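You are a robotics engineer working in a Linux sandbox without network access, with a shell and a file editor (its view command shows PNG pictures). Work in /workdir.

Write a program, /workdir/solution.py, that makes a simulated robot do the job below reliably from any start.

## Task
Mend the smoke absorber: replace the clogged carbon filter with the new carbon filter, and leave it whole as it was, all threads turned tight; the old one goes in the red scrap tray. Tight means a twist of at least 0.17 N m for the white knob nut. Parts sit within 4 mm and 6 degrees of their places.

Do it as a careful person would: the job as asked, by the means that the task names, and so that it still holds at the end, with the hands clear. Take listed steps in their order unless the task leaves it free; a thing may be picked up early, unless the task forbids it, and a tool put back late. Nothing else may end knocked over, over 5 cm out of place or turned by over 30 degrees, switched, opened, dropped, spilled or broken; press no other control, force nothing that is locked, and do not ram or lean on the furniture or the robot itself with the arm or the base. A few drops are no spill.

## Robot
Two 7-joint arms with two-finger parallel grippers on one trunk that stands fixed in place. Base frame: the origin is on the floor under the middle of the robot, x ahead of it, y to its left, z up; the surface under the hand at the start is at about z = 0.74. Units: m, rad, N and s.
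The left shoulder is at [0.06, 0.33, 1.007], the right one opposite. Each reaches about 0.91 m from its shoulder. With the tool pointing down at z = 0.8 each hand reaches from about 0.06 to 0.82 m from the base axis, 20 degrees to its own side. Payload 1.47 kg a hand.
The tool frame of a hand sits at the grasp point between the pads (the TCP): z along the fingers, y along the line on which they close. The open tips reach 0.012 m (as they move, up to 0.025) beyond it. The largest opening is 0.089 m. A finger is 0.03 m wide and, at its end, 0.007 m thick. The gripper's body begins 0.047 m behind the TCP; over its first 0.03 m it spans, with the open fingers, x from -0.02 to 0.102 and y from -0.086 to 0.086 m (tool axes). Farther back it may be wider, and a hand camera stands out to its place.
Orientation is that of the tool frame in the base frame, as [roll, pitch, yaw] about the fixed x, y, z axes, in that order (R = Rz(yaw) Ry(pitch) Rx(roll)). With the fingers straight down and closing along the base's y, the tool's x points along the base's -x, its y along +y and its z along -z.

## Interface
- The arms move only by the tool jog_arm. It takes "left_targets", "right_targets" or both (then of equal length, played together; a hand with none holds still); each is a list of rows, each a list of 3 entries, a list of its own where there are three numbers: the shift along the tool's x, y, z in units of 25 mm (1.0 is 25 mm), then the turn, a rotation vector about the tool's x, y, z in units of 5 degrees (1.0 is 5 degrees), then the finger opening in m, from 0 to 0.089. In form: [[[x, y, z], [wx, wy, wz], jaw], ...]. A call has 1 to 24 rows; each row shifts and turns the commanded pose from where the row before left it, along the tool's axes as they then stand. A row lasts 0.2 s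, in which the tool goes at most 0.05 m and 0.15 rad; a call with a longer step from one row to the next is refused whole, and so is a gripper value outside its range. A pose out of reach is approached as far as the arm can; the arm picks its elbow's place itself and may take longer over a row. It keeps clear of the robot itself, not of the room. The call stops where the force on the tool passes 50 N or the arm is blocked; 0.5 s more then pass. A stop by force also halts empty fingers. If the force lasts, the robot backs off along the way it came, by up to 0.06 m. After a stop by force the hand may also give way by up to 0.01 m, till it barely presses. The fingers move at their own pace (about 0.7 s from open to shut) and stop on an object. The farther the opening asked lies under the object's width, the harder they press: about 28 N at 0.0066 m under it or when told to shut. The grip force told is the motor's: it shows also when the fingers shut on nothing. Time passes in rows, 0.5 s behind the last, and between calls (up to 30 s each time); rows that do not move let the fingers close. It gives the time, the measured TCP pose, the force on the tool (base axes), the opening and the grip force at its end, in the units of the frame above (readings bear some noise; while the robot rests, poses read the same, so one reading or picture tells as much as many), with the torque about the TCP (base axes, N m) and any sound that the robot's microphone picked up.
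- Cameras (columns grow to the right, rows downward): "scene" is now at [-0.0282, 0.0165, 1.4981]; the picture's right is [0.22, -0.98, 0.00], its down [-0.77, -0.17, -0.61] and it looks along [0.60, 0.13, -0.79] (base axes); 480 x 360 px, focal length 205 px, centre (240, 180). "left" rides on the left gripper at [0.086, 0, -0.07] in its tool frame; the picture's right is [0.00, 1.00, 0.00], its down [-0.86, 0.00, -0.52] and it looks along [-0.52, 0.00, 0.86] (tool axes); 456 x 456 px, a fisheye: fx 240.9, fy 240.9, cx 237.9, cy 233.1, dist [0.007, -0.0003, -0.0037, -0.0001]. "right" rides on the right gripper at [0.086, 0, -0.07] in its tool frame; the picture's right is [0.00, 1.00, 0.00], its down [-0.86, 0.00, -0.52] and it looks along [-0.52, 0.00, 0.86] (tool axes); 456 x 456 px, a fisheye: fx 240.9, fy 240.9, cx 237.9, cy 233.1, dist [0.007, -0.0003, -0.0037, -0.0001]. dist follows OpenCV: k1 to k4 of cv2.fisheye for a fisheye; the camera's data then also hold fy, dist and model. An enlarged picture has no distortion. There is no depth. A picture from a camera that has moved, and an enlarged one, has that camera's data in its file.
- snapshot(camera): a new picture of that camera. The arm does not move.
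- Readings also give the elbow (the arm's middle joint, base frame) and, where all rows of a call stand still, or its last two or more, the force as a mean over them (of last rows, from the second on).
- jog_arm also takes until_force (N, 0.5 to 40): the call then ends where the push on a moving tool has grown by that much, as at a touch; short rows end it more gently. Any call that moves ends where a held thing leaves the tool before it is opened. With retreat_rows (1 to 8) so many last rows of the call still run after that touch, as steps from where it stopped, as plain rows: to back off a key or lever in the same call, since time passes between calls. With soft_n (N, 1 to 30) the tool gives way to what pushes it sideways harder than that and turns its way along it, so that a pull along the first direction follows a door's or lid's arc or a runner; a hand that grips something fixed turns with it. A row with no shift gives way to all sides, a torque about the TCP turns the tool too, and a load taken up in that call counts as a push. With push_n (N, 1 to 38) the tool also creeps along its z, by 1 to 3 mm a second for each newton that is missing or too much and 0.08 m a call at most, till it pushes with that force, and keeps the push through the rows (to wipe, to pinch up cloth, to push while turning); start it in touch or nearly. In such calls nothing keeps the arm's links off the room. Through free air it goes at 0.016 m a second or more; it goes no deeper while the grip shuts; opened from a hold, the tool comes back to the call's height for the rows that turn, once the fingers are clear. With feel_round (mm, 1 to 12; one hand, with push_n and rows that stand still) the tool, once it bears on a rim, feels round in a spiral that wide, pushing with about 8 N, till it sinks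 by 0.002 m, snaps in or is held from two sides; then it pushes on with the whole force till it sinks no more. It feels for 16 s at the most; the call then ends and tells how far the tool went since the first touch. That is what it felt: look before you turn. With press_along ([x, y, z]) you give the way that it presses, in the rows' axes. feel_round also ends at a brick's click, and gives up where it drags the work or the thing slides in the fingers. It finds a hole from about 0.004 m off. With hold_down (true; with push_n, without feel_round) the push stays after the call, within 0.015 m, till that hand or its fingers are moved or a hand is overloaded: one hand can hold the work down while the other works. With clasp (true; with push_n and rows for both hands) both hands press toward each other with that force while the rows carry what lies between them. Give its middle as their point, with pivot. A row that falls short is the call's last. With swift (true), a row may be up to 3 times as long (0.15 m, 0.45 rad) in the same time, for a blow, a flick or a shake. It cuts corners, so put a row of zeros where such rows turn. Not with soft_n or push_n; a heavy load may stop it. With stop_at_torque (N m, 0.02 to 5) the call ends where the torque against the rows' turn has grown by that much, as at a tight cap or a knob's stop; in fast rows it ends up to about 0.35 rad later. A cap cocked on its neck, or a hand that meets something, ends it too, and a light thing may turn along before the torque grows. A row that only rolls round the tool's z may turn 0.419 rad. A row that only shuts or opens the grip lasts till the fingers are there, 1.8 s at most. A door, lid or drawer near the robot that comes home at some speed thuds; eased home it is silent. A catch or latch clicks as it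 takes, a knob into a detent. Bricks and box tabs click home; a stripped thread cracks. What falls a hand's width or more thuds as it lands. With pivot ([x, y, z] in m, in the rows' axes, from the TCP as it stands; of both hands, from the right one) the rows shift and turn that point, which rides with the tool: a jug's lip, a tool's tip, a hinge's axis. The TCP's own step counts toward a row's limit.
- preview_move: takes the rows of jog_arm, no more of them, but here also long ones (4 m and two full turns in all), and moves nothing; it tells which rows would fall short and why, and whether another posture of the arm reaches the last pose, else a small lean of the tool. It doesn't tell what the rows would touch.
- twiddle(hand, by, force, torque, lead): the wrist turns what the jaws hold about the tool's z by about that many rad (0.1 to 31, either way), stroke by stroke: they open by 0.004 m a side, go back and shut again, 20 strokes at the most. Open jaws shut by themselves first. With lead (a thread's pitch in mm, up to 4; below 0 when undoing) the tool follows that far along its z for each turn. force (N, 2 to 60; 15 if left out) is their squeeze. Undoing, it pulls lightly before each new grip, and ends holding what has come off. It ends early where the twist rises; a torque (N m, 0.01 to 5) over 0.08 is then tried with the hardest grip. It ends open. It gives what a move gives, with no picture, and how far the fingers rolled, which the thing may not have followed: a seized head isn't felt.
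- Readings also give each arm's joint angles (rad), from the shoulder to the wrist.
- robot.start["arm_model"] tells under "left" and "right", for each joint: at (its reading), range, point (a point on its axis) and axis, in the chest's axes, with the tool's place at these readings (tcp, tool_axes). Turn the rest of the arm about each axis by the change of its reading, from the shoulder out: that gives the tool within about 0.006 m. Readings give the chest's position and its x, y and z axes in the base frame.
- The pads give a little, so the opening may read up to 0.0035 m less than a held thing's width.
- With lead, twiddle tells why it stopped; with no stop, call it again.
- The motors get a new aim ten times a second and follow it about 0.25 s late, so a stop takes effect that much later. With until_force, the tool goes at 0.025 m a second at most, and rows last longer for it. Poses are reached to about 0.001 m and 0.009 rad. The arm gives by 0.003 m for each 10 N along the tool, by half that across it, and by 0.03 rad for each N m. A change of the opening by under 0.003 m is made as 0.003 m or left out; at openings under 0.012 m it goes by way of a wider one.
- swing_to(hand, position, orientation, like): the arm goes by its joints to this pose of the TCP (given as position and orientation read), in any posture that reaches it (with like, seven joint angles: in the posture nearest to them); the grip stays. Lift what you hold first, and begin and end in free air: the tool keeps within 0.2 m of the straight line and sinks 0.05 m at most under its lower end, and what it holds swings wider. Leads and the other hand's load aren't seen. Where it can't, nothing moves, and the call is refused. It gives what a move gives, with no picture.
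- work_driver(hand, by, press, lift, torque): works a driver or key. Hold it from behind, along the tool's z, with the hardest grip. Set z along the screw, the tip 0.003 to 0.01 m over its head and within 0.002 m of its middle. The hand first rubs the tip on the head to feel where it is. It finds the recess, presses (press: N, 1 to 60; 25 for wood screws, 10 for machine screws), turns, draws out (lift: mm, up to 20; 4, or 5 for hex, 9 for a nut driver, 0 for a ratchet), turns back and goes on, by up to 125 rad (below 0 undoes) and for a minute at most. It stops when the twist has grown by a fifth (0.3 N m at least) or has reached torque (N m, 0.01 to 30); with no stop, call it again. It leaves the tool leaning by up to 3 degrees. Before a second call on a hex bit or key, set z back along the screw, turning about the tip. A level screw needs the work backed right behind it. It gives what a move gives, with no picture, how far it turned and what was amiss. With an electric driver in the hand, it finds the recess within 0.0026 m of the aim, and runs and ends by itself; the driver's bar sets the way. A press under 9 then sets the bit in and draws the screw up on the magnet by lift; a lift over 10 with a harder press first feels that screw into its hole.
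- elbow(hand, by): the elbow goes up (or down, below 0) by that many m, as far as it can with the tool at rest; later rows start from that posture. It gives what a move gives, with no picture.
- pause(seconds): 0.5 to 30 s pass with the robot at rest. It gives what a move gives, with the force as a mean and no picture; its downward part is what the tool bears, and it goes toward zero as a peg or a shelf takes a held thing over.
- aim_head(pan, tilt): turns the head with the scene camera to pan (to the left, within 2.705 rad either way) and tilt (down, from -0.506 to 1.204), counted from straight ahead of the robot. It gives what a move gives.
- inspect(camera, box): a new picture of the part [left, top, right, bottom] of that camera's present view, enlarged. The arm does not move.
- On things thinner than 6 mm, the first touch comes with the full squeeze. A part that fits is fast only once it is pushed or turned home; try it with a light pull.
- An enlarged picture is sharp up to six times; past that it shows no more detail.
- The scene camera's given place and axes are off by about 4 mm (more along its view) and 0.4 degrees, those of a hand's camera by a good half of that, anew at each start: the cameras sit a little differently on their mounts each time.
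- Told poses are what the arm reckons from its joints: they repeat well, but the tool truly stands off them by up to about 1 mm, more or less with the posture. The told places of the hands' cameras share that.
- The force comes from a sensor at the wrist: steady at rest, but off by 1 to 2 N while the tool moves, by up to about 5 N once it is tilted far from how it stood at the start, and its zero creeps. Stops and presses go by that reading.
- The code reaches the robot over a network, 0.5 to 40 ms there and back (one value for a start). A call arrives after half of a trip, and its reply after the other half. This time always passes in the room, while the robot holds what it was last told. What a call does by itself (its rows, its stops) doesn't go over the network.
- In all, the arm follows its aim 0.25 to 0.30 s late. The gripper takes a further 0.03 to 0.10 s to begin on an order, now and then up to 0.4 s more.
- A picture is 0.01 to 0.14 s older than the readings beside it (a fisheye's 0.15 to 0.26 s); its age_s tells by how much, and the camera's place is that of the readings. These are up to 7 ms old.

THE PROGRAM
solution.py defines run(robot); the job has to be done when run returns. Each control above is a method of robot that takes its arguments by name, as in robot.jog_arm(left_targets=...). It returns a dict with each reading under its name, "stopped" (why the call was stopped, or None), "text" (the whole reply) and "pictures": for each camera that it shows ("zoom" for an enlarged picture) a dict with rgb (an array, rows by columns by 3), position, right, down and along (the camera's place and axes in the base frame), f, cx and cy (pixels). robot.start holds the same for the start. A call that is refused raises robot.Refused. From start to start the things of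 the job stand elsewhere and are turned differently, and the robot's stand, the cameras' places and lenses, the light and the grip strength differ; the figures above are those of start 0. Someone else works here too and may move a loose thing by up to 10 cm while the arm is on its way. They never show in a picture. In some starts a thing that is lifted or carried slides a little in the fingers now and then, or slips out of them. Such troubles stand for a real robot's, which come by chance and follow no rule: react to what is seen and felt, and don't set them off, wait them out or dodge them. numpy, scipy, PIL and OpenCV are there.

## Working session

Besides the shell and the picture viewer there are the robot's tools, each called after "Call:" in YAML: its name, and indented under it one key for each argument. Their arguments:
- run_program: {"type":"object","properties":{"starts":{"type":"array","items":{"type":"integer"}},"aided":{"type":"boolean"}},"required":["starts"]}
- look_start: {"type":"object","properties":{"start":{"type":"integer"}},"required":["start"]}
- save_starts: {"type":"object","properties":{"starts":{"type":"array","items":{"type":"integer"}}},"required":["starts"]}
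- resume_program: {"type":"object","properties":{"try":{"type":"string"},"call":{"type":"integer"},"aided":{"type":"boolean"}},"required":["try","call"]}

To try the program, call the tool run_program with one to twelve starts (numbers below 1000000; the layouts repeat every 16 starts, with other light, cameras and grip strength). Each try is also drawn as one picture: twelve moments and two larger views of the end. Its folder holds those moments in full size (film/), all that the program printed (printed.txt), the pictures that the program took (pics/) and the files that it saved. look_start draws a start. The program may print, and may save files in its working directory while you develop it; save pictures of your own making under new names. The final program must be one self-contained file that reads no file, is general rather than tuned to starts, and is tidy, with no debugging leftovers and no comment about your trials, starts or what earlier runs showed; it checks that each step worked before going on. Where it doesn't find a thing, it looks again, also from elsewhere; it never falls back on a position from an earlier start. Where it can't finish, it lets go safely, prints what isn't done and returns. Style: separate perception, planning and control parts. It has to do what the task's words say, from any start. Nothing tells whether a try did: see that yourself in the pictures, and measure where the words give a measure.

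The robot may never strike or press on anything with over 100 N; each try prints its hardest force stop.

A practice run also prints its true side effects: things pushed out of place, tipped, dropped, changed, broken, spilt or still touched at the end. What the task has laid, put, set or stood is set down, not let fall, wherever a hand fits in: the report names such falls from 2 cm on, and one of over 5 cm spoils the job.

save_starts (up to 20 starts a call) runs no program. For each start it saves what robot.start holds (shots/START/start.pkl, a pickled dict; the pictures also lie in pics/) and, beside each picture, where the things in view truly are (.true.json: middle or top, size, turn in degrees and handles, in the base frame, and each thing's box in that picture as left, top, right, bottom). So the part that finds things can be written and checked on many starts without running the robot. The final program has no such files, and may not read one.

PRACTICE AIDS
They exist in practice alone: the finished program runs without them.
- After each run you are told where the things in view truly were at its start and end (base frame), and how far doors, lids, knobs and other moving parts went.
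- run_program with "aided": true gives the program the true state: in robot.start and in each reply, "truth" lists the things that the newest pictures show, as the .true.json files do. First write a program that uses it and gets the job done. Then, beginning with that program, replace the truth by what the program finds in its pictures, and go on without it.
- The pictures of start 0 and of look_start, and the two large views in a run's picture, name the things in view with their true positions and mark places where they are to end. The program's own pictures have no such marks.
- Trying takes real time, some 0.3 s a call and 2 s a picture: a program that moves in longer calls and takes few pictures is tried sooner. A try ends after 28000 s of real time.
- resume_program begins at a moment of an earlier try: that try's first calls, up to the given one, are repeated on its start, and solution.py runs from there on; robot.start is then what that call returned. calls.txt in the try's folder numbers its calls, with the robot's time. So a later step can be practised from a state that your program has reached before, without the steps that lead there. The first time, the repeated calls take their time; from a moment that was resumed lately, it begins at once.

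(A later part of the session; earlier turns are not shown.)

```bash
cd /workdir; cat src/b_perception.py
```

```text
# ======================================================================================
# Perception
# ======================================================================================

MAT_TINT = np.array([-0.27, -0.16])   # log(red / green), log(blue / green) of the mat against grey

LANDINGS = (0.0, 0.025, 0.05, NUT_SEAT)   # heights at which a fallen thing is looked for

MAP_CENTRE, MAP_CELLS, MAP_STEP = np.array([0.65, 0.0]), 120, 0.005

# How far a fitted pose may leave its guess: shifts and turns along the thing's own axes.
RESTING = np.array([0.02, 0.02, 0.0007, 0.001, 0.001, 0.2])
ANYHOW = np.array([0.02, 0.02, 0.02, 0.3, 0.3, 0.3])
MOUNT_ERROR = np.array([0.0025, 0.0025, 0.003, 0.004, 0.004, 0.004])


def ramp(value, low, high):
    return np.clip((value - low) / (high - low), 0.0, 1.0)


def colour_classes(rgb):
    """Each pixel's share in the colour classes, with the green mat as the white balance."""
    level = np.log(cv2.GaussianBlur(rgb, (0, 0), 1.2) + 8)
    red, blue, light = level[..., 0] - level[..., 1], level[..., 2] - level[..., 1], level.mean(-1)
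    mat = (abs(red + 0.29) < 0.15) & (abs(blue + 0.2) < 0.15)
    usual = [np.median(c[mat]) for c in (red, blue, light)] if mat.mean() > 0.05 else (-0.26, -0.19, 0.0)
    red, blue = red - float(usual[0] - MAT_TINT[0]), blue - float(usual[1] - MAT_TINT[1])
    light = light - float(max(usual[2], np.percentile(light, 98) - 0.7))
    classes = {"green": ramp(-red, 0.07, 0.17) * ramp(-blue, -0.02, 0.06),
               "blue": ramp(blue, 0.10, 0.22),
               "red": ramp(red, 0.25, 0.4) * ramp(blue, -0.45, -0.3)}
    plain = (1 - np.maximum(classes["green"], classes["blue"])) * ramp(-red, -0.35, -0.2)
    classes["white"] = plain * ramp(light, 0.15, 0.35)
    classes["grey"] = plain - classes["white"]
    classes["casing"] = classes["grey"] + classes["blue"]
    classes["tan"] = plain * ramp(-blue, 0.06, 0.14)
    classes["dark"] = classes["grey"] * (1 - classes["tan"])
    classes["light"] = light
    return classes


class View:
    """An enlarged picture with its camera; mount corrects the camera's told place."""

    def __init__(self, picture, mount=None):
        axes = np.column_stack([picture[key] for key in ("right", "down", "along")])
        self.camera = offset(picture["position"], Rotation.from_matrix(axes).as_rotvec())
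        self.is_calibrated = mount is not None
        if self.is_calibrated:
            self.camera = self.camera @ mount
        self.focal = picture["f"]
        self.middle = np.array([picture["cx"], picture["cy"]]) - 0.5
        self.rgb = picture["rgb"].astype(np.float32)
        self.classes = colour_classes(self.rgb)
        self.seen = np.ones(self.rgb.shape[:2], np.float32)

    @property
    def eye(self):
        return self.camera[:3, 3]

    def project(self, points):
        local = (points - self.eye) @ self.camera[:3, :3]
        return self.middle + self.focal * local[..., :2] / np.maximum(local[..., 2:], 1e-3)

    def scale(self, points):
        """Pixels to the metre at these points."""
        return self.focal / ((points - self.eye) @ self.camera[:3, 2])

    def cast(self, points, height):
        """Where the lines of sight through the points meet a level plane."""
        rays = points - self.eye
        return self.eye + rays * (height - self.eye[2]) / rays[..., 2:]

    def hide(self, corners):
        """Leaves out the part of the picture that a convex body covers."""
        pixels = np.clip(self.project(corners), -1e4, 1e4)
        cv2.fillConvexPoly(self.seen, cv2.convexHull(pixels.round().astype(np.int32)), 0.0)

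    @staticmethod
    def sample(image, pixels):
        return cv2.remap(image, pixels.astype(np.float32), None, cv2.INTER_LINEAR, borderValue=0)

    def from_above(self, centre, height, cells, step):
        """The pixels of a square grid of points in a level plane; rows go along y."""
        axis = np.arange(-cells, cells + 1) * step
        x, y = np.meshgrid(centre[0] + axis, centre[1] + axis)
        return self.project(np.dstack([x, y, np.full_like(x, height)]))


def paint(grid, points, origin, step, value):
    """Fills the convex hull of the points in a grid whose first cell lies at origin."""
    corners = ((points[:, :2] - origin) / step * 16).round().astype(np.int32)
    cv2.fillConvexPoly(grid, cv2.convexHull(corners), value, shift=4)


def templates(view, shape, pose, cells, step):
    """Weights for each colour class, and for a band around the thing, as seen in the plane of its top."""
    labels = np.zeros((2 * cells + 1, 2 * cells + 1), np.uint8)
    for number, solid in enumerate(shape.layers, 1):
        flat = view.cast(place(pose, solid.corners), pose[2, 3] + shape.top)
        paint(labels, flat, pose[:2, 3] - cells * step, step, number)
    outside = cv2.distanceTransform((labels == 0).astype(np.uint8), cv2.DIST_L2, 3) * step
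    band = (outside > 0) & (outside <= max(min(0.015, shape.radius / 2), 1.5 * step))
    parts = {solid.colour: labels == number for number, solid in enumerate(shape.layers, 1) if solid.colour}
    area = sum(part.sum() for part in parts.values())
    weights = {colour: part / (2 * area) for colour, part in parts.items()}
    weights["around"] = band / (2 * band.sum())
    return {colour: weight.astype(np.float32) for colour, weight in weights.items()}


def match(view, shape, guess, radius, step, turns):
    """Scores from -1 to 1 for upright poses on a grid around the guess: [turn, row, column]."""
    centre, top = guess[:3, 3], guess[2, 3] + shape.top
    walls = np.linalg.norm(view.cast(centre, top)[:2] - centre[:2])
    cells = int((shape.radius + walls + 0.016) / step) + 2
    pixels = view.from_above(centre, top, cells + int(radius / step), step)
    seen = view.sample(view.seen, pixels)
    agreement = {s.colour: 2 * view.sample(view.classes[s.colour], pixels) - 1 for s in shape.layers if s.colour}
    agreement["around"] = 1 - 2 * view.sample(view.classes[shape.outline.colour], pixels)
    agreement["around"] = 0.6 * agreement["around"] + 0.4 * view.sample(view.classes["green"], pixels)
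    scores = []
    for turn in turns:
        weights = templates(view, shape, frame(centre, yaw_of(guess) + turn), cells, step)
        total = sum(cv2.matchTemplate(agreement[c] * seen, w, cv2.TM_CCORR) for c, w in weights.items())
        scores.append(total / np.maximum(cv2.matchTemplate(seen, sum(weights.values()), cv2.TM_CCORR), 0.3))
    return np.array(scores)


def search(view, shape, guess, radius, tries=1):
    """The upright poses within radius of the guess that suit the picture best, as (score, pose)."""
    def best(scores, around, step, turns):
        turn, row, column = np.unravel_index(scores.argmax(), scores.shape)
        shift = (np.array([column, row]) - scores.shape[1] // 2) * step
        return scores.max(), frame(around[:3, 3] + [*shift, 0.0], yaw_of(around) + turns[turn])

    step = shape.radius / 18 if shape.symmetry else shape.radius / 5
    turns = np.arange(-shape.symmetry / 2, shape.symmetry / 2, np.radians(7.5)) if shape.symmetry else [0.0]
    small_turns = np.radians(np.arange(-8, 9, 2)) if shape.symmetry else [0.0]
    scores = match(view, shape, guess, radius, step, turns)
    rows, columns = np.indices(scores.shape[1:])
    found = []
    for _ in range(tries):
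        _, pose = best(scores, guess, step, turns)
        for fine in (step, step / 3):
            score, pose = best(match(view, shape, pose, 6 * fine, fine, small_turns), pose, fine, small_turns)
        found.append((score, pose))
        row, column = np.unravel_index(scores.max(0).argmax(), rows.shape)
        scores[:, np.hypot(rows - row, columns - column) * step < shape.radius] = -1
    return sorted(found, key=lambda hit: -hit[0])


def nut_rims(eye):
    """Points on those rims of a nut that show from eye, and the way along them; all in the nut's frame."""
    rims = ((NUT_RADIUS, NUT.top, 32), (NUT_BORE, NUT.top, 16), (NUT_RADIUS + 0.0003, HUB_HEIGHT, 32),
            (NUT_HUB, 0.0, 20), (NUT_BORE, 0.0, 16))
    points = np.vstack([circle(*rim) for rim in rims])
    rays = points + np.geomspace(0.002, 0.016, 7)[:, None, None] * eye / np.linalg.norm(eye)
    radii, heights = np.linalg.norm(rays[..., :2], axis=-1), rays[..., 2]
    within = (radii < np.where(heights < HUB_HEIGHT, NUT_HUB, NUT_RADIUS)) & (heights > 0) & (heights < NUT.top)
    points = points[~within.any(0)]
    return points, np.cross((0, 0, 1), points)


def outline_points(view, shape, pose, with_top=False):
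    """Points on a thing's outline in its own frame, and the outward normals there in the picture."""
    if shape is NUT:
        points, along = nut_rims((view.eye - pose[:3, 3]) @ pose[:3, :3])
    else:
        corners = shape.outline.corners
        order = cv2.convexHull(view.project(place(pose, corners)).astype(np.float32), clockwise=True,
                               returnPoints=False)[:, 0]
        edges = set(zip(order, np.roll(order, -1)))
        if with_top:
            edges |= {(a, b) for a, b in ((1, 3), (3, 7), (7, 5), (5, 1)) if (b, a) not in edges}
        points, along = [], []
        for start, end in corners[np.array(sorted(edges))]:
            length = np.linalg.norm(end - start)
            spacing, ends = (0.0007, 0.0003) if shape is STUD else (0.005, 0.009)
            for part in np.arange(ends, length - 0.9 * ends, spacing) / length:
                points.append(start + part * (end - start))
                along.append(end - start)
        points, along = np.array(points), np.array(along)
    way = view.project(place(pose, points + 1e-3 * along)) - view.project(place(pose, points))
    way /= np.linalg.norm(way, axis=1, keepdims=True) + 1e-12
    return points, np.column_stack([-way[:, 1], way[:, 0]])


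def find_edges(view, shape, pose, reach):
    """Looks across the outline, up to reach either way, for the step from the thing to what is behind.

    Gives the points in view, the normals, the pixels found, and which of them are clear steps.
    """
    points, normals = outline_points(view, shape, pose)
    world = place(pose, points)
    pixels, scale = view.project(world), view.scale(world)
    flank = 5
    span = int(np.clip(reach * np.median(scale), 2, 80)) + flank
    across = np.arange(-span, span + 1)
    lines = pixels[:, None] + across[:, None] * normals[:, None]
    tangents = np.column_stack([normals[:, 1], -normals[:, 0]])[:, None]

    def profile(image):
        return np.mean([view.sample(image, lines + side * tangents) for side in (-3, -1.5, 0, 1.5, 3)], 0)

    def drop(colour):
        sums = np.cumsum(profile(view.classes[colour]), 1)
        return (2 * sums[:, flank:-flank] - sums[:, :-2 * flank] - sums[:, 2 * flank:]) / flank

    visible = profile(view.seen)[:, span - flank:span + flank + 1].min(1) > 0.99
    if shape in (NUT, STUD):
        step = abs(drop("light")) if shape is NUT else drop("light")
    else:
        step = drop(shape.outline.colour) + 0.6 * np.maximum(-drop("light"), 0)
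    step[profile(view.seen)[:, flank:-flank] < 0.99] = 0
    rows = np.arange(len(points))
    rough = (step * (1 - 0.3 * (across[flank:-flank] / span) ** 2)).argmax(1)
    clear = step[rows, rough] > (0.12 if shape in (NUT, STUD) else 0.4)
    contrast = np.linalg.norm(np.diff(profile(view.rgb), axis=1), axis=2) ** 2
    near = (rough + flank)[:, None] + np.arange(-3, 4)
    weights = contrast[rows[:, None], near] + 1e-6
    found = pixels + ((weights * (across[near] + 0.5)).sum(1) / weights.sum(1))[:, None] * normals
    return points[visible], normals[visible], found[visible], clear[visible]


@dataclass
class Fit:
    pose: np.ndarray
    mount: np.ndarray = None   # further correction of the camera's place
    support: float = 0.0       # share of the visible outline that lies on edges in the picture
    count: int = 0             # of such points

    @property
    def is_good(self):
        return self.support > 0.5 and self.count >= 10


def fit_outline(views, shape, guess, freedom, reach=0.004, mount_error=np.zeros(6)):
    """Moves a thing's model, and the camera's mount if asked, until the outline lies on the pictures' edges."""
    spread = np.concatenate([freedom, mount_error])
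    cameras = [view.camera for view in views]
    foot = shape.top * {NUT: -1.0, STUD: 0.2}.get(shape, 0.999)
    change = np.zeros(12)

    def unpack(values):
        values = values * spread
        mount = offset(values[6:9], values[9:])
        for view, camera in zip(views, cameras):
            view.camera = camera @ mount
        return guess @ offset(values[:3], values[3:6]), mount

    def misses(values, edges):
        pose, _ = unpack(values)
        parts = []
        for view, (points, normals, pixels, clear) in zip(views, edges):
            world = place(pose, points[clear])
            parts.append(((view.project(world) - pixels[clear]) * normals[clear]).sum(1) / view.scale(world))
        return np.concatenate(parts)

    for width in np.geomspace(reach, 0.001, 3 + int(reach > 0.005) * 3):
        edges = [find_edges(view, shape, unpack(change)[0], width) for view in views]
        upper = np.concatenate([points[clear, 2] > foot for points, _, _, clear in edges])
        trust = np.where(upper, 1.0, 0.02)   # the edges at a thing's foot are blurred by its shadow
        for tolerance in (width / 2, width / 4, width / 6):
            miss = misses(change, edges)
            slopes = np.column_stack([(misses(change + 1e-3 * e, edges) - miss) / 1e-3 for e in np.eye(12)])
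            weights = trust / (1 + (miss / tolerance) ** 2) / (0.0006 + width / 2) ** 2
            change = change - np.linalg.solve(slopes.T * weights @ slopes + np.eye(12),
                                              slopes.T @ (weights * miss) + change)
    pose, mount = unpack(change)
    close = np.maximum(0.0005 + shape.radius / 200, 1.0 / views[0].scale(pose[:3, 3]))
    count = int((abs(misses(change, edges))[upper] < close).sum())
    in_view = sum((points[:, 2] > foot).sum() for points, _, _, _ in edges)
    for view, camera in zip(views, cameras):
        view.camera = camera
    return Fit(pose, mount, count / max(in_view, 1), count)


def along_tab(view, pose):
    """A filter's pose, turned so that x lies along its tab."""
    def evidence(candidate):
        total = 0.0
        for side, height in product((-0.005, 0.005), (FILTER.top, FILTER.height)):
            x, y = np.meshgrid(np.linspace(-0.016, 0.016, 17), side + np.linspace(-0.0025, 0.0025, 7))
            strip = view.sample(view.classes["light"],
                                view.project(place(candidate, np.dstack([x, y, np.full_like(x, height)]))))
            total += abs(np.percentile(strip[2:] - strip[:-2], (30, 70), axis=1)).min(0).max()
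        return total

    return max((pose, pose @ frame(yaw=np.pi / 2)), key=evidence)


def oriented(view, shape, pose):
    return along_tab(view, pose) if shape in (FILTER, CLOGGED_FILTER) else pose


def upright_fit(view, shape, guess, reach):
    freedom = RESTING * (1, 1, 1, 1, 1, shape.symmetry > 0)
    fit = fit_outline([view], shape, guess, freedom, reach, MOUNT_ERROR * (not view.is_calibrated))
    fit.pose = frame((*fit.pose[:2, 3], guess[2, 3]), yaw_of(fit.pose))
    return fit


def find_on_bench(view, shape):
    """The pose of a thing in a picture of the whole bench, or None."""
    score, pose = search(view, shape, frame((*MAP_CENTRE, BENCH)), 0.45, 3)[0]
    if score < 0.62:
        return None
    return along_tab(view, upright_fit(view, shape, pose, 0.004).pose) if shape is FILTER else pose


def find_upright(view, shape, guess, radius):
    """The pose of a thing that stands at the guess's height and within radius of it, or None."""
    for score, pose in search(view, shape, guess, radius, 3):
        fit = upright_fit(view, shape, pose, 0.002 if shape is NUT else 0.004)
        if fit.is_good and score + fit.support > 1.1:
            return oriented(view, shape, fit.pose)
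    return None


def best_fit(views, shape, guesses, freedom, reach):
    """The pose that suits the pictures best when fitted from each of the guesses, or None."""
    fits = [fit_outline(views, shape, guess, freedom, reach) for guess in guesses]
    return max((fit for fit in fits if fit.is_good), key=lambda fit: fit.support * fit.count, default=Fit(None)).pose


def sightings(view, shape, near, radius, heights):
    """The likeliest places of a thing within radius of near, at any of these heights over the bench."""
    hits = [hit for height in heights
            for hit in search(view, shape, frame((*near[:2, 3], BENCH + height), yaw_of(near)), radius, 4)]
    return [pose for score, pose in sorted(hits, key=lambda hit: -hit[0]) if score > 0.3]


def find_fallen(view, shape, guess):
    """The pose of a thing that shows about where the guess does, but may lie aslant and at any height, or None."""
    leans = np.vstack([np.zeros(3), circle(0.35, 0.0, 0 if shape is NUT else 6)])
    guesses = []
    for height in LANDINGS:
        centre = view.cast(guess[:3, 3] + (0, 0, shape.top), BENCH + height + shape.top) - (0, 0, shape.top)
        pose = search(view, shape, frame(centre, yaw_of(guess)), shape.radius / 2)[0][1]
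        guesses += [pose @ offset(turn=lean) for lean in leans]
    pose = best_fit([view], shape, guesses, ANYHOW, shape.radius / 6)
    return pose if pose is None else oriented(view, shape, pose)


def find_held(view, shape, guess):
    """The pose of a thing in the fingers, where it may have slid and tipped from the guess."""
    points, normals = outline_points(view, shape, guess, with_top=True)
    flank = 0.0005 * view.scale(guess[:3, 3]) + 0.5
    image = cv2.GaussianBlur(np.log(view.rgb + 8), (0, 0), flank / 2)
    pivot = frame((0, 0, (shape.shoulder + shape.height) / 2))
    best = np.zeros(4)   # shifts along x, y and z, and the turn about y
    for span, counts in (((0.012, 0.0, 0.012, 0.16), (33, 1, 33, 9)), ((0.001, 0.001, 0.001, 0.02), (7, 7, 7, 5))):
        slides = best + np.array(list(product(*map(np.linspace, np.negative(span), span, counts))))
        poses = frame(slides[:, :3])
        poses[:, :3, :3] = Rotation.from_rotvec(np.outer(slides[:, 3], (0, 1, 0))).as_matrix()
        poses = guess @ pivot @ poses @ np.linalg.inv(pivot)
        pixels = view.project(place(poses, points))
        steps = view.sample(image, pixels + flank * normals) - view.sample(image, pixels - flank * normals)
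        seen = view.sample(view.seen, pixels)
        contrast = (np.tanh(np.linalg.norm(steps, axis=2) / 0.4) * seen).sum(1) / (seen.sum(1) + 1)
        index = (contrast - 12 * np.linalg.norm(slides * (1, 1, 1, 0.05), axis=1)).argmax()
        best = slides[index]
    return poses[index]


def bench_in(view):
    """The part of a picture that the bench top takes: the hull of its green mat."""
    mat = cv2.morphologyEx((view.classes["green"] > 0.6).astype(np.uint8), cv2.MORPH_OPEN, np.ones((5, 5)))
    _, labels, stats, _ = cv2.connectedComponentsWithStats(mat)
    areas = stats[1:, cv2.CC_STAT_AREA]
    bench = np.zeros(mat.shape, np.float32)
    if areas.size:
        large = np.isin(labels, 1 + np.flatnonzero(areas > 0.05 * areas.max()))
        cv2.fillConvexPoly(bench, cv2.convexHull(cv2.findNonZero(large.astype(np.uint8))), 1.0)
    return bench


def bench_map(view, things):
    """Grids over the bench: where a thing may be laid, and where other things stand."""
    pixels = view.from_above(MAP_CENTRE, BENCH, MAP_CELLS, MAP_STEP)
    bench = view.sample(bench_in(view), pixels) > 0.5
    known = np.zeros(bench.shape, np.uint8)
    for thing in things:
        cover = np.vstack([thing.shape.outline.corners, circle(thing.shape.radius * 0.75, thing.shape.height, 8)])
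        paint(known, view.cast(place(thing.pose, cover), BENCH), MAP_CENTRE - MAP_CELLS * MAP_STEP, MAP_STEP, 1)
    known = cv2.dilate(known, np.ones((3, 3))) > 0
    strange = bench & ~known & (view.sample(view.classes["green"], pixels) < 0.4)
    strange = cv2.morphologyEx(strange.astype(np.uint8), cv2.MORPH_OPEN, np.ones((5, 5)))
    clutter = np.zeros_like(strange)
    for contour in cv2.findContours(strange, cv2.RETR_EXTERNAL, cv2.CHAIN_APPROX_SIMPLE)[0]:
        cv2.fillConvexPoly(clutter, cv2.convexHull(contour), 1)
    return bench & (clutter == 0), clutter > 0
```

```bash
cd /workdir; cat src/c_planning.py
```

```text
# ======================================================================================
# Planning
# ======================================================================================

SIDES = {"left": 1, "right": -1}
DOWN = np.diag([-1.0, 1.0, -1.0, 1.0])   # fingers down, closing along y
FINGERTIP = 0.025      # beyond the TCP
TIP_GAP = 0.0025       # is left under the fingertips in a grasp
FULLY_OPEN = 0.089
WRIST_BACK, WRIST_ASIDE = 0.2466, 0.076   # the wrist's place, from the TCP
STRETCH = 0.644        # the most from shoulder to wrist
WRIST_TURN = 2.8       # of the last joint, either way
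OWN_WIDTH = 0.43       # the arms stay this near the robot's middle plane, since a wall may stand beside it
BOARD_TOP = BENCH + 0.28
BOARD_LEAN = 0.4       # the leaflets lean back from the work by more than this for each m of height
CARRY = BENCH + 0.100  # a carried thing's foot passes over the absorber's handle
NUDGE = 0.007          # the absorber itself is lifted no more than this


def hand_spheres(opening):
    """Centres (tool frame) and radii of spheres that cover a hand with its camera."""
    spheres = [(0.080, 0, -0.072, 0.028), (0.05, 0, -0.11, 0.03), (0, 0, -0.16, 0.045), (0, 0, -0.24, 0.06)]
    for side in (-1, 1):
        spheres += [(x, side * (opening / 2 + 0.003), 0.015, 0.009) for x in (-0.008, 0.008)]
        spheres += [(0, side * (opening / 2 + 0.010), -0.012, 0.017), (0, side * 0.025, -0.09, 0.04),
                    (0, side * (opening / 2 + 0.020), -0.05, 0.022)]
    spheres = np.array(spheres)
    return spheres[:, :3], spheres[:, 3]


def footprint(shape):
    """Points that cover a thing's foot, closest along its rim."""
    if shape is NUT:
        return circle(NUT_RADIUS, 0.0, 8)
    half = shape.outline.corners.max(0)
    rim = [point for t in np.linspace(-1, 1, 13) for side in (-1, 1) for point in ((t, side, 0), (side, t, 0))]
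    return np.array(rim + list(product(np.linspace(-0.6, 0.6, 4), np.linspace(-0.6, 0.6, 4), [0]))) * half


def path(start, goal, turn, count):
    """Poses on a straight line after start, turning by the given angle about the vertical."""
    rest = turn_of(np.linalg.inv(frame(yaw=turn) @ start) @ goal)
    poses = []
    for part in np.arange(1, count + 1) / count:
        pose = frame(yaw=part * turn) @ start @ offset(turn=part * rest)
        pose[:3, 3] = start[:3, 3] + part * (goal[:3, 3] - start[:3, 3])
        poses.append(pose)
    return np.array(poses)


class Arm:
    """Kinematics of one arm."""

    def __init__(self, side, readings):
        model = readings["arm_model"][side]
        chest = offset(readings["chest position"], Rotation.from_matrix(np.array(readings["chest axes"]).T).as_rotvec())
        self.side, self.sign = side, SIDES[side]
        self.at, self.limits = np.array(model["at"]), np.array(model["range"])
        self.points = place(chest, model["point"])
        self.axes = np.array(model["axis"]) @ chest[:3, :3].T
        self.tool = chest @ offset(model["tcp"], Rotation.from_matrix(np.array(model["tool_axes"]).T).as_rotvec())
        self.shoulder = self.points[1]
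        self.parked = frame((0.34, self.shoulder[1], BOARD_TOP + 0.08), np.pi) @ DOWN

    def forward(self, joints):
        """The tool's pose, and a point on each joint's axis with that axis."""
        turns = Rotation.from_rotvec(self.axes * (joints - self.at)[:, None]).as_matrix()
        motion, points, axes = np.eye(4), [], []
        for point, axis, turn in zip(self.points, self.axes, turns):
            points.append(motion[:3, :3] @ point + motion[:3, 3])
            axes.append(motion[:3, :3] @ axis)
            motion[:3, 3] += motion[:3, :3] @ (point - turn @ point)
            motion[:3, :3] = motion[:3, :3] @ turn
        return motion @ self.tool, np.array(points), np.array(axes)

    def follow(self, joints, pose, free=np.ones(7), steps=2):
        """The posture at a pose by the least motion of the joints, which is how the arm jogs."""
        for _ in range(steps):
            tool, points, axes = self.forward(joints)
            miss = np.concatenate([pose[:3, 3] - tool[:3, 3], turn_of(pose @ np.linalg.inv(tool))])
            slopes = np.vstack([np.cross(axes, tool[:3, 3] - points).T, axes.T]) * free
            change = slopes.T @ np.linalg.solve(slopes @ slopes.T + 1e-5 * np.eye(6), miss)
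            joints = joints + change / max(1.0, abs(change).max() / 0.4)
        return joints

    def posture(self, pose):
        """The posture at a pose that has the elbow straight up."""
        guess = np.array([-self.sign * self.heading(pose), 0.2, 0.0, 1.8, 0.0, 1.2, self.wind(pose)])
        return self.follow(guess, pose, np.array([1, 1, 0, 1, 1, 1, 1]), 12)

    def allows(self, postures):
        return bool(((postures > self.limits[:, 0]) & (postures < self.limits[:, 1])).all())

    def _to_wrist(self, poses):
        along = poses[..., :3, 2]
        line = poses[..., :3, 3] - WRIST_BACK * along - self.shoulder
        aside = line - along * (line * along).sum(-1, keepdims=True)
        return line - WRIST_ASIDE * aside / np.linalg.norm(aside, axis=-1, keepdims=True)

    def slack(self, poses):
        """How much farther the arm could stretch."""
        return STRETCH - np.linalg.norm(self._to_wrist(poses), axis=-1)

    def heading(self, poses):
        line = self._to_wrist(poses)
        return np.arctan2(line[..., 1], line[..., 0])

    def wind(self, poses):
        """The last joint's angle: 0 with the camera on the side away from the shoulder."""
        return wrap(self.sign * (yaw_of(poses) - self.heading(poses)))

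    def turn(self, start, goals):
        """The hand's turn about the vertical that keeps the last joint in its range."""
        return self.sign * (self.wind(goals) - self.wind(start)) + self.heading(goals) - self.heading(start)

    def upright(self, position, wind=0.0):
        """The pose with the fingers straight down and the last joint at this angle."""
        return frame(position, self.heading(frame(position) @ DOWN) + np.pi + self.sign * wind) @ DOWN

    def drawn_in(self, pose):
        """The pose, moved toward the shoulder until it is in easy reach."""
        way = np.array([np.cos(self.heading(pose)), np.sin(self.heading(pose)), 0.0])
        while self.slack(pose) < 0.006:
            pose = frame(-0.002 * way) @ pose
        return pose

    def width(self, joints):
        """How far the elbow's housing stands out to the arm's own side."""
        _, points, axes = self.forward(joints)
        return self.sign * points[3, 1] + max(0.085 * self.sign * axes[3, 1], 0.02)


class Room:
    """The bench with what stands on it."""

    def __init__(self, free, clutter, kit):
        def depth(mask):
            return cv2.distanceTransform(mask.astype(np.uint8), cv2.DIST_L2, 5) * MAP_STEP

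        self.to_edge = depth(free) - depth(~free)
        self.to_clutter = np.minimum(depth(~clutter), 1.0) - depth(clutter)
        self.origin = MAP_CENTRE
        self.centre = kit.absorber.pose[:2, 3]
        self.things = kit.things

    def correct(self, shift, but):
        """Shifts all that was surveyed, once the survey's error is known from one thing."""
        self.origin = self.origin + shift
        for thing in self.things:
            if thing.holder is None and thing is not but:
                thing.pose = frame((*shift, 0.0)) @ thing.pose

    def around(self, thing):
        """A thing and what bears it: the hand that takes it comes near to these."""
        if not thing.fallen:
            return [thing, thing.holder]
        foot = np.array([[*thing.pose[:2, 3], BENCH]])
        return [thing] + [other for other in self.things if self._to_thing(foot, other)[0] < 0.01]

    def _look_up(self, grid, points):
        cells = np.clip(np.rint((points[..., :2] - self.origin) / MAP_STEP) + MAP_CELLS, 0, 2 * MAP_CELLS).astype(int)
        return grid[cells[..., 1], cells[..., 0]]

    @staticmethod
    def _to_thing(points, thing):
        local = (points - thing.pose[:3, 3]) @ thing.pose[:3, :3]
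        beyond = abs(local[..., :2]) - thing.shape.outline.corners.max(0)[:2]
        beyond = np.concatenate([beyond, local[..., 2:] - thing.shape.height], -1)
        return np.linalg.norm(np.maximum(beyond, 0), axis=-1) + np.minimum(beyond.max(-1), 0)

    def _to_things(self, points, ignore):
        gap = np.ones(points.shape[:-1])
        for thing in self.things:
            if thing.holder is None and thing not in ignore:
                gap = np.minimum(gap, self._to_thing(points, thing))
        return gap

    def floor_gap(self, points, ignore):
        """From points on the bench to its edge or to the next thing."""
        return np.minimum(self._look_up(self.to_edge, points), self._to_things(points, ignore))

    def air_gap(self, points, ignore):
        """From points over the bench to the next thing."""
        way = points[..., :2] - self.centre
        back = BOARD_LEAN * (points[..., 2:] - BENCH) / (np.linalg.norm(way, axis=-1, keepdims=True) + 1e-9)
        beside = self._look_up(self.to_clutter, self.centre + way * np.maximum(1 - back, 0))
        return np.minimum(np.maximum(beside, points[..., 2] - BOARD_TOP), self._to_things(points, ignore))

    def hand_gap(self, tools, opening, ignore=()):
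        centres, radii = hand_spheres(opening)
        points = place(tools, centres)
        return (np.minimum(self.air_gap(points, ignore), OWN_WIDTH + 0.03 - abs(points[..., 1])) - radii).min(-1)

    def spots(self, shape, near, ignore, span=0.4, turns=(0.0,)):
        """Poses on the bench around near where such a thing has room, and the gap left around each."""
        axis = np.arange(-round(span / 0.01), round(span / 0.01) + 1) * 0.01
        centres = np.array([(near[0, 3] + x, near[1, 3] + y, BENCH) for x in axis for y in axis])
        centres = centres[self.floor_gap(centres, ignore) > shape.outline.corners.max(0)[:2].min()]
        poses = frame(centres[:, None], yaw_of(near) + np.asarray(turns)).reshape(-1, 4, 4)
        gaps = self.floor_gap(place(poses, footprint(shape)), ignore).min(-1)
        return poses[gaps > 0.004], gaps[gaps > 0.004]


def shortfall(value, wanted, least):
    """A cost that is 0 from wanted upward, 1 at least and infinite under it."""
    return np.where(value < least, np.inf, np.clip((wanted - value) / (wanted - least), 0, 1) ** 2)


def opening_for(shape):
    return 0.036 if shape is NUT else 0.030


def grasps(shape):
    """The tool's poses in a thing's frame, with their costs. A lean lengthens the reach."""
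    if shape is NUT:
        ways = product(np.radians(np.arange(0, 360, 30)), [0.0])
    else:
        ways = product((0.0, np.pi), np.radians([0, 10, 20, 30, -15]))
    return [(frame((0, 0, shape.shoulder + TIP_GAP + 0.015 * abs(np.sin(lean))), yaw) @ DOWN
             @ offset(turn=(0, lean, 0)) @ frame((0, 0, -FINGERTIP)), max(1.5 * lean, -4 * lean)) for yaw, lean in ways]


class Goals:
    """Poses where a thing may be set, with their costs; they follow the thing that is to hold it."""

    def __init__(self, poses, holder=None, costs=0.0):
        self.place = Thing("", None, np.reshape(poses, (-1, 4, 4)), holder)
        self.holder = holder
        self.costs = costs + np.zeros(len(self.poses))

    @property
    def poses(self):
        return self.place.pose


@dataclass
class Transfer:
    side: str
    grasp: np.ndarray
    goal: np.ndarray
    cost: float


class Planner:
    """Chooses hands, grasps, places and routes."""

    def __init__(self, arms, room):
        self.arms, self.room = arms, room
        self.failures = Counter()

    @staticmethod
    def carry_height(shape):
        return BENCH + NUDGE if shape is CLOSED_ABSORBER else CARRY

    def shun(self, thing, plan):
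        """Makes a grasp that has failed less likely to be chosen again."""
        self.failures[thing, plan.side, plan.grasp.tobytes()] += 1

    def _stance_costs(self, arm, shape, poses, grasp, ignore):
        """Of holding a thing at these poses and at carrying height over them."""
        tools = poses @ grasp
        lifted = tools.copy()
        lifted[:, 2, 3] += np.maximum(self.carry_height(shape) - poses[:, 2, 3], 0)
        costs = shortfall(arm.slack(lifted), 0.02, 0.0) + shortfall(WRIST_TURN - abs(arm.wind(tools)), 0.4, 0.0)
        some = np.isfinite(costs)
        costs[some] += 2 * shortfall(self.room.hand_gap(tools[some], opening_for(shape), ignore), 0.015, -0.002)
        return costs

    def _goal_costs(self, arm, thing, grasp, goals):
        """Of setting a thing at each of the goals with this grasp."""
        turns = arm.turn(thing.pose @ grasp, goals.poses @ grasp)
        costs = goals.costs + 0.1 * abs(turns)
        if thing.shape is CLOSED_ABSORBER:
            costs[abs(turns) > np.pi] = np.inf
        return costs + self._stance_costs(arm, thing.shape, goals.poses, grasp, (thing, goals.holder))

    def _options(self, thing, goals, sides):
        """For each arm and grasp that can take the thing: the costs of setting it at each goal."""
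        for side, (grasp, cost) in product(sides, grasps(thing.shape)):
            arm = self.arms[side]
            cost += self._stance_costs(arm, thing.shape, thing.pose[None], grasp, self.room.around(thing))[0]
            if np.isfinite(cost):
                cost += tilt_of(thing.pose @ grasp @ DOWN) * thing.fallen + self.failures[thing, side, grasp.tobytes()]
                yield side, grasp, cost + self._goal_costs(arm, thing, grasp, goals)

    def least_costs(self, thing, goals, sides=SIDES):
        options = [costs for _, _, costs in self._options(thing, goals, sides)]
        return np.min(options + [np.full(len(goals.poses), np.inf)], axis=0)

    def _way_is_clear(self, arm, thing, grasp, goal):
        """Whether the thing, lifted to its carrying height, gets to over the goal."""
        height = self.carry_height(thing.shape)
        start, end = (raised(pose, max(height - pose[2, 3], 0)) @ grasp for pose in (thing.pose, goal))
        tools = path(start, end, arm.turn(start, end), 12)
        feet = place(tools @ np.linalg.inv(grasp), footprint(thing.shape))
        passed = self.room.things if height == CARRY else (thing,)
        return (self.room.hand_gap(tools[1:], thing.shape.grip, passed).min() > -0.002
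                and self.room.air_gap(feet[2:], passed).min() > 0.002)

    def _cheapest(self, thing, goals, options):
        found = [Transfer(side, grasp, goals.poses[index], costs[index]) for side, grasp, costs in options
                 for index in np.argsort(costs)[:24] if np.isfinite(costs[index])]
        return next((plan for plan in sorted(found, key=lambda plan: plan.cost)
                     if self._way_is_clear(self.arms[plan.side], thing, plan.grasp, plan.goal)), None)

    def transfer(self, thing, goals, sides=SIDES):
        """The best way to take a thing to one of the goals, or None."""
        return self._cheapest(thing, goals, self._options(thing, goals, sides))

    def onward(self, thing, goals, side, grasp):
        """The best way to take a thing that is already held to one of the goals, or None."""
        return self._cheapest(thing, goals, [(side, grasp, self._goal_costs(self.arms[side], thing, grasp, goals))])

    def vantage(self, thing, plan):
        """A place for the held thing short of its goal, from where the camera sees past it."""
        arm = self.arms[plan.side]
        back = -frame(yaw=yaw_of(plan.goal @ plan.grasp))[:3, 0]
        for distance in (0.045, 0.035, 0.025):
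            pose = frame(distance * back) @ plan.goal
            if (self._way_is_clear(arm, thing, plan.grasp, pose)
                    and arm.slack(raised(pose, CARRY - pose[2, 3]) @ plan.grasp) > 0):
                return pose
        return None

    def wrench_costs(self, side, nuts):
        """Of turning nuts at these poses round and round with one hand."""
        arm = self.arms[side]
        tools = nuts[:, None] @ np.array([grasp for grasp, _ in grasps(NUT)])
        gaps = self.room.hand_gap(tools, opening_for(NUT), self.room.things).min(-1)
        return (shortfall(arm.slack(frame((0, 0, CARRY - BENCH - NUT_SEAT)) @ tools[:, 0]), 0.04, 0.008)
                + shortfall(-arm.sign * arm.heading(tools[:, 0]), 0.18, 0.07) + 2 * shortfall(gaps, 0.025, 0.005))

    def spots_for(self, thing):
        """Where a part may lie meanwhile: near by, and with room around it."""
        if thing.shape is NUT:
            poses, gaps = self.room.spots(NUT, thing.pose, (thing,), 0.3, np.radians(np.arange(0, 360, 45)))
            return Goals(poses, costs=4 * apart(poses, thing.pose) + 2 * shortfall(gaps, 0.045, 0.012))
        poses, gaps = self.room.spots(thing.shape, thing.pose, (thing,), 0.45, np.radians(np.arange(0, 360, 15)))
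        return Goals(poses, costs=2 * apart(poses, thing.pose) + 3 * shortfall(gaps, 0.025, 0.004))

    def spots_beside_grille(self, nut, grille):
        """Where a nut may lie so that the grille will still find room."""
        kept = self.transfer(grille, self.spots_for(grille))
        spots = self.spots_for(nut)
        if kept:
            gaps = GRILLE.outline.distance(place(np.linalg.inv(kept.goal), spots.poses[:, :3, 3])) - NUT_RADIUS
            spots.costs += np.minimum(3 * shortfall(gaps, 0.045, 0.015), 10.0)
        return spots

    def stopovers(self, thing, goals, sides):
        """Spots on the bench from which a thing can be taken on to one of its goals."""
        spots = self.spots_for(thing)
        spots.costs += np.min([self.least_costs(Thing("", thing.shape, pose, goals.holder), spots, sides)
                               for pose in goals.poses[np.argsort(goals.costs)[:4]]], axis=0)
        return spots

    def work_pose(self, absorber, tray, new_filter):
        """Where the absorber should stand so that the whole job is in reach and its parts find room."""
        poses, gaps = self.room.spots(absorber.shape, absorber.pose, (absorber,), 0.2,
                                      np.radians(np.arange(-90, 91, 15)))
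        costs = (6 * apart(poses, absorber.pose) + 0.5 * abs(wrap(yaw_of(poses) - yaw_of(absorber.pose)))
                 + 3 * shortfall(gaps, 0.025, 0.008))
        for end in (-1, 1):
            nuts = poses @ frame((end * STUD_X, 0, NUT_SEAT))
            costs += np.min([self.wrench_costs(side, nuts) for side in SIDES], axis=0)
        poses, costs = poses[np.isfinite(costs)], costs[np.isfinite(costs)]
        costs += self.least_costs(absorber, Goals(poses))
        scrap = [Thing("", FILTER, pose, tray) for pose in tray_goals(tray).poses]
        for sources in (scrap, [new_filter]):
            ways = [self.least_costs(source, Goals(poses @ frame((0, 0, FILTER_SEAT), yaw), absorber))
                    for source in sources for yaw in (0, np.pi)]
            costs += np.minimum(np.min(ways, axis=0), 8.0)
        best, least = None, np.inf
        for _ in range(40):
            index = costs.argmin() if costs.size else None
            if index is None or costs[index] + 1.0 >= least:
                break
            total = costs[index] + self._cost_of_parking(absorber, poses[index])
            if total < least:
                best, least = poses[index], total
            alike = (apart(poses, poses[index]) < 0.025) & (abs(wrap(yaw_of(poses) - yaw_of(poses[index]))) < 0.3)
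            costs[alike] = np.inf
        return best

    def _cost_of_parking(self, absorber, pose):
        """Of laying the grille aside once the absorber has been moved to this pose."""
        if self.transfer(absorber, Goals(pose)) is None:
            return np.inf
        was, absorber.pose = absorber.pose, pose
        grille = Thing("", GRILLE, raised(pose, BODY_TOP), absorber)
        plan = self.transfer(grille, self.spots_for(grille))
        absorber.pose = was
        return plan.cost if plan else np.inf

    def route(self, arm, joints, pose, opening):
        """Postures to swing through so that an empty hand gets to the pose, or None."""
        tool = arm.forward(joints)[0]
        for height in (0.0, BENCH + 0.2, BOARD_TOP + 0.06):
            over = [arm.drawn_in(raised(end, height - end[2, 3])) for end in (tool, pose) if end[2, 3] < height - 0.01]
            postures = [arm.posture(stop) for stop in over + [pose]]
            between = joint_path([joints] + postures, 0.15)
            gaps = self.room.hand_gap(np.array([arm.forward(q)[0] for q in between]), opening)
            if gaps.min() >= min(0.015, gaps[0] - 0.002, gaps[-1] - 0.002) and arm.allows(np.array(postures)):
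                return postures
        return None


def joint_path(postures, step):
    """The postures with more between them, so that no joint moves by over step from one to the next."""
    return np.vstack([postures[0]] + [np.linspace(a, b, int(abs(b - a).max() / step) + 2)[1:]
                                      for a, b in zip(postures, postures[1:])])


def first_route(arm, joints):
    """Postures that lead from any start to the parked one, before anything is known of the room.

    The hand gets no lower and the arm no wider than they are, or than is safe anywhere.
    """
    centres, radii = hand_spheres(FULLY_OPEN)

    def extents(posture):
        tool, points, _ = arm.forward(posture)
        hand = place(tool, centres)
        return np.array([arm.width(posture), (arm.sign * hand[:, 1] + radii).max(), -(hand[:, 2] - radii).min(),
                         -(arm.sign * hand[:, 1] - radii).min(), -arm.sign * points[3, 1]])

    bounds = np.maximum([OWN_WIDTH, OWN_WIDTH + 0.02, -BOARD_TOP - 0.02, -0.05, -0.15], extents(joints) + 0.002)

    def excess(postures):
        return max((extents(posture) - bounds).max() for posture in joint_path([joints] + postures, 0.08))

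    goal = arm.posture(arm.parked)
    best, least = [goal], excess([goal])
    chance = np.random.default_rng(0)
    for _ in range(400):
        if least <= 0:
            break
        vias = best[:-1] or list(np.linspace(joints, goal, 4)[1:3])
        vias = [np.clip(via + chance.normal(0, 0.15, 7), arm.limits[:, 0] + 0.1, arm.limits[:, 1] - 0.1) for via in vias]
        if (over := excess(vias + [goal])) < least:
            best, least = vias + [goal], over
    return best


def tray_goals(tray):
    return Goals(tray.pose @ frame((0, 0, TRAY_FLOOR), np.arange(4) * np.pi / 2), tray)


def seat_goals(absorber, height):
    return Goals(absorber.pose @ frame((0, 0, height), (0.0, np.pi)), absorber)
```

```bash
cd /workdir; cat src/d_control.py
```

```text
# ======================================================================================
# Control
# ======================================================================================

SHUT = 0.0             # the hardest grip
LIGHT_GRIP = 0.021     # on a nut that runs freely
TOUCH, PUSH = 3.0, 9.0   # N
STROKE = 5.4           # of the wrist, when turning a nut


class Trouble(Exception):
    """A step went wrong."""


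class Rig:
    """The robot's controls with their latest readings."""

    def __init__(self, robot):
        self.robot, self.readings = robot, robot.start

    def call(self, control, **arguments):
        """Runs a control; tells why it was stopped, or None."""
        try:
            self.readings = getattr(self.robot, control)(**arguments)
        except self.robot.Refused as refusal:
            raise Trouble(f"{control} was refused: {refusal}") from refusal
        return self.readings["stopped"]

    def enlarge(self, camera, corners):
        return self.robot.inspect(camera=camera, box=[int(value) for value in corners])["pictures"]["zoom"]

    def scene_picture(self, pan, points):
        """An enlarged picture of the points from the head."""
        self.call("aim_head", pan=pan, tilt=0.88)
        self.call("pause", seconds=0.5)
        whole = View(self.robot.snapshot(camera="scene")["pictures"]["scene"])
        pixels = np.clip(whole.project(np.asarray(points)), 0, np.array(whole.seen.shape[::-1]) - 1)
        return self.enlarge("scene", [*pixels.min(0), *pixels.max(0)])


class Hand:
    """One arm with its gripper and camera."""

    def __init__(self, rig, side):
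        self.rig, self.side = rig, side
        self.arm = Arm(side, rig.readings)
        self.lens = rig.readings["pictures"][side]
        self.camera = np.linalg.inv(self.pose) @ View(self.lens).camera
        self.mount = None      # correction of the camera's told place, once it is measured
        self.aim = self.pose   # the commanded pose
        self.jaw = FULLY_OPEN
        self.load = None       # the thing held
        self.hold = None       # its pose in the tool frame

    def _reading(self, name):
        return np.array(self.rig.readings[f"{self.side}_{name}"])

    @property
    def pose(self):
        return offset(self._reading("position"), Rotation.from_euler("xyz", self._reading("orientation")).as_rotvec())

    @property
    def joints(self):
        return self._reading("joint angles")

    @property
    def gap(self):
        return float(self._reading("finger_gap"))

    @property
    def is_calibrated(self):
        return self.mount is not None

    @property
    def load_pose(self):
        return self.pose @ self.hold

    # ---- moving ----

    def _run(self, control, aim, **arguments):
        """Runs a control that is to end at aim; tells why it was stopped, or None. Watches over the load."""
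        stopped = self.rig.call(control, **arguments)
        miss = np.inf if aim is None else np.linalg.norm(aim[:3, 3] - self.pose[:3, 3])
        self.aim = self.pose if stopped or miss > 0.005 else aim
        if thing := self.load:
            thing.pose = self.load_pose
            if not self.grips(thing.shape):
                self.load, thing.lost, thing.fallen = None, True, thing.shape is not CLOSED_ABSORBER
                raise Trouble(f"the {thing.name} slipped out of the fingers")
        return stopped

    def _rows(self, steps):
        return {f"{self.side}_targets": [[(step[:3, 3] / 0.025).tolist(), (np.degrees(turn_of(step)) / 5).tolist(),
                                          self.jaw] for step in steps]}

    def _trace(self, poses, **options):
        """Jogs through poses, a row for each; tells why it was stopped, or None."""
        poses = np.array(poses)
        poses[:, :3, 3] = poses[:, :3, 3].round(4)   # the rows are taken in tenths of a mm
        for first in range(0, len(poses), 24):
            part = poses[first:first + 24]
            steps = np.linalg.inv(np.concatenate([self.aim[None], part[:-1]])) @ part
            if stopped := self._run("jog_arm", part[-1], **self._rows(steps), **options):
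                return stopped
        return None

    def _line(self, goal, turn, step):
        turn = wrap(yaw_of(goal) - yaw_of(self.aim)) if turn is None else turn
        angle = abs(turn) + np.linalg.norm(turn_of(np.linalg.inv(frame(yaw=turn) @ self.aim) @ goal))
        length = np.linalg.norm(goal[:3, 3] - self.aim[:3, 3])
        return path(self.aim, goal, turn, 1 + int(max(length / step, angle / 0.12)))

    def rest(self):
        self._trace([self.aim])

    def glide(self, goal, turn=None):
        """Goes straight to a pose through free air. Where the elbow would stray, it is first set upright."""
        poses = self._line(goal, turn, 0.02)
        while len(poses):
            joints, count = self.joints, 0
            for pose in poses:
                joints = self.arm.follow(joints, pose)
                if count and (self.arm.width(joints) > OWN_WIDTH or abs(joints[2]) > 1.2):
                    break
                count += 1
            if stopped := self._trace(poses[:count]):
                raise Trouble(f"the {self.side} arm was stopped: {stopped}")
            poses = poses[count:]
            if len(poses):
                self.swing([self.arm.posture(self.aim)])

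    def settle(self, goal):
        """Glides to a pose near by, and corrects what the arm has missed it by."""
        self.glide(goal)
        if apart(self.pose, goal) > 0.0009:
            self.aim = self.pose
            self.glide(goal)

    def feel(self, goal, force=TOUCH):
        """Goes straight to a pose, slowly at the last; tells whether it met something on the way."""
        poses = self._line(goal, None, 0.0025)
        return self._trace(np.concatenate([poses[:-6][::-2][::-1], poses[-6:]]), until_force=force) is not None

    def swing(self, postures):
        """Goes through postures by the joints, in legs short enough to keep to the planned way."""
        for joints in postures:
            change = abs(joints - self.joints)
            legs = 1 + int(max(change[:6].max() / 1.0, change[6] / 2.9))
            for leg in np.linspace(self.joints, joints, legs + 1)[1:]:
                pose = self.arm.forward(leg)[0]
                angles = Rotation.from_matrix(pose[:3, :3]).as_euler("xyz")
                if stopped := self._run("swing_to", pose, hand=self.side, position=pose[:3, 3].tolist(),
                                        orientation=angles.tolist(), like=leg.tolist()):
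                    raise Trouble(f"the {self.side} arm was stopped: {stopped}")

    # ---- turning nuts ----

    def roll(self, angle, rise=0.0, **options):
        """Turns clockwise, seen from above, about the load or the TCP; tells why it was stopped, or None."""
        centre = (self.aim @ self.hold if self.load else self.aim)[:3, 3]
        off_axis = np.linalg.norm((centre - self.aim[:3, 3])[:2]) + 0.02 * tilt_of(self.aim @ DOWN)
        count = 1 + int(abs(angle) / (0.4 if off_axis < 0.0015 else 0.14))   # only a plain roll may go so fast
        return self._trace([frame(centre + (0, 0, part * rise), -part * angle) @ frame(-centre) @ self.aim
                            for part in np.arange(1, count + 1) / count], **options)

    def wind_to(self, angle):
        """Rolls until the wrist has this much of a turn behind it, counted clockwise from its middle."""
        self.roll(angle + self.arm.sign * self.joints[6])

    def pulls_free(self):
        """Tries the held nut with a light pull, and goes back if its thread holds it."""
        start = self.aim
        height = self.pose[2, 3]
        self._trace([raised(start, height + 0.0035 - start[2, 3])] * 3)
        free = self.pose[2, 3] - height > 0.002 and self._reading("mean force")[2] > -3.0
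        if not free:
            self._trace([start])
        return free

    def tighten(self, torque):
        """Turns the nut between the fingers on; tells how far it went until it took the torque, or None."""
        stopped = self._run("twiddle", None, hand=self.side, by=3.0, lead=1000 * PITCH, torque=torque)
        self.jaw = self.gap
        return abs(self.rig.readings["fingers rolled"]) if stopped and "torque asked" in stopped else None

    # ---- gripping ----

    def set_jaw(self, opening):
        if opening != self.jaw:
            self.jaw = opening
            self.rest()

    def grips(self, shape):
        return abs(self.gap - shape.grip) < 0.004

    def take(self, thing, grasp):
        """Shuts the fingers on a thing."""
        self.set_jaw(SHUT)
        if not self.grips(thing.shape):
            raise Trouble(f"the fingers missed the {thing.name}")
        self.load, self.hold = thing, np.linalg.inv(grasp)

    def let_go(self):
        shape, self.load = self.load.shape, None
        self.set_jaw(opening_for(shape))

    # ---- looking ----

    def picture(self, points):
        """An enlarged picture that holds the points, taken once the hand has come to rest."""
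        self.rest()
        camera = self.pose @ self.camera
        local = (np.asarray(points) - camera[:3, 3]) @ camera[:3, :3]
        slopes = np.clip(local[:, :2] / np.maximum(local[:, 2:], 1e-3), -1.4, 1.4)
        corners = np.array(list(product(*zip(slopes.min(0), slopes.max(0)))))
        lengths = np.linalg.norm(corners, axis=1, keepdims=True) + 1e-9
        pixels = [self.lens["cx"], self.lens["cy"]] + self.lens["f"] * np.arctan(lengths) * corners / lengths
        inner = np.array([pixels[:2, 0].max(), pixels[::2, 1].max(), pixels[2:, 0].min(), pixels[1::2, 1].min()])
        size = len(self.lens["rgb"]) - 1
        corner = np.clip(inner[:2], 0, size - 40)
        return self.rig.enlarge(self.side, [*corner, *np.clip(inner[2:], corner + 40, size)])

    def view(self, picture, hide_load=True):
        """The picture just taken, without what the hand itself covers."""
        view = View(picture, self.mount)
        inner = self.gap / 2
        for side in (-1, 1):
            for width, outer, back, front in ((0.016, inner + 0.010, 0.0, FINGERTIP),
                                              (0.017, inner + 0.020, -0.025, 0.0),
                                              (0.02, inner + 0.035, -0.06, -0.025)):
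                corners = list(product((-width, width), (side * inner, side * outer), (back, front)))
                view.hide(place(self.pose, corners))
        view.hide(place(self.pose, list(product((-0.04, 0.04), (-0.06, 0.06), (-0.08, -0.05)))))
        if self.load and hide_load:
            view.hide(place(self.load_pose, self.load.shape.outline.corners * (1.02, 1.02, 1.0)))
        return view
```

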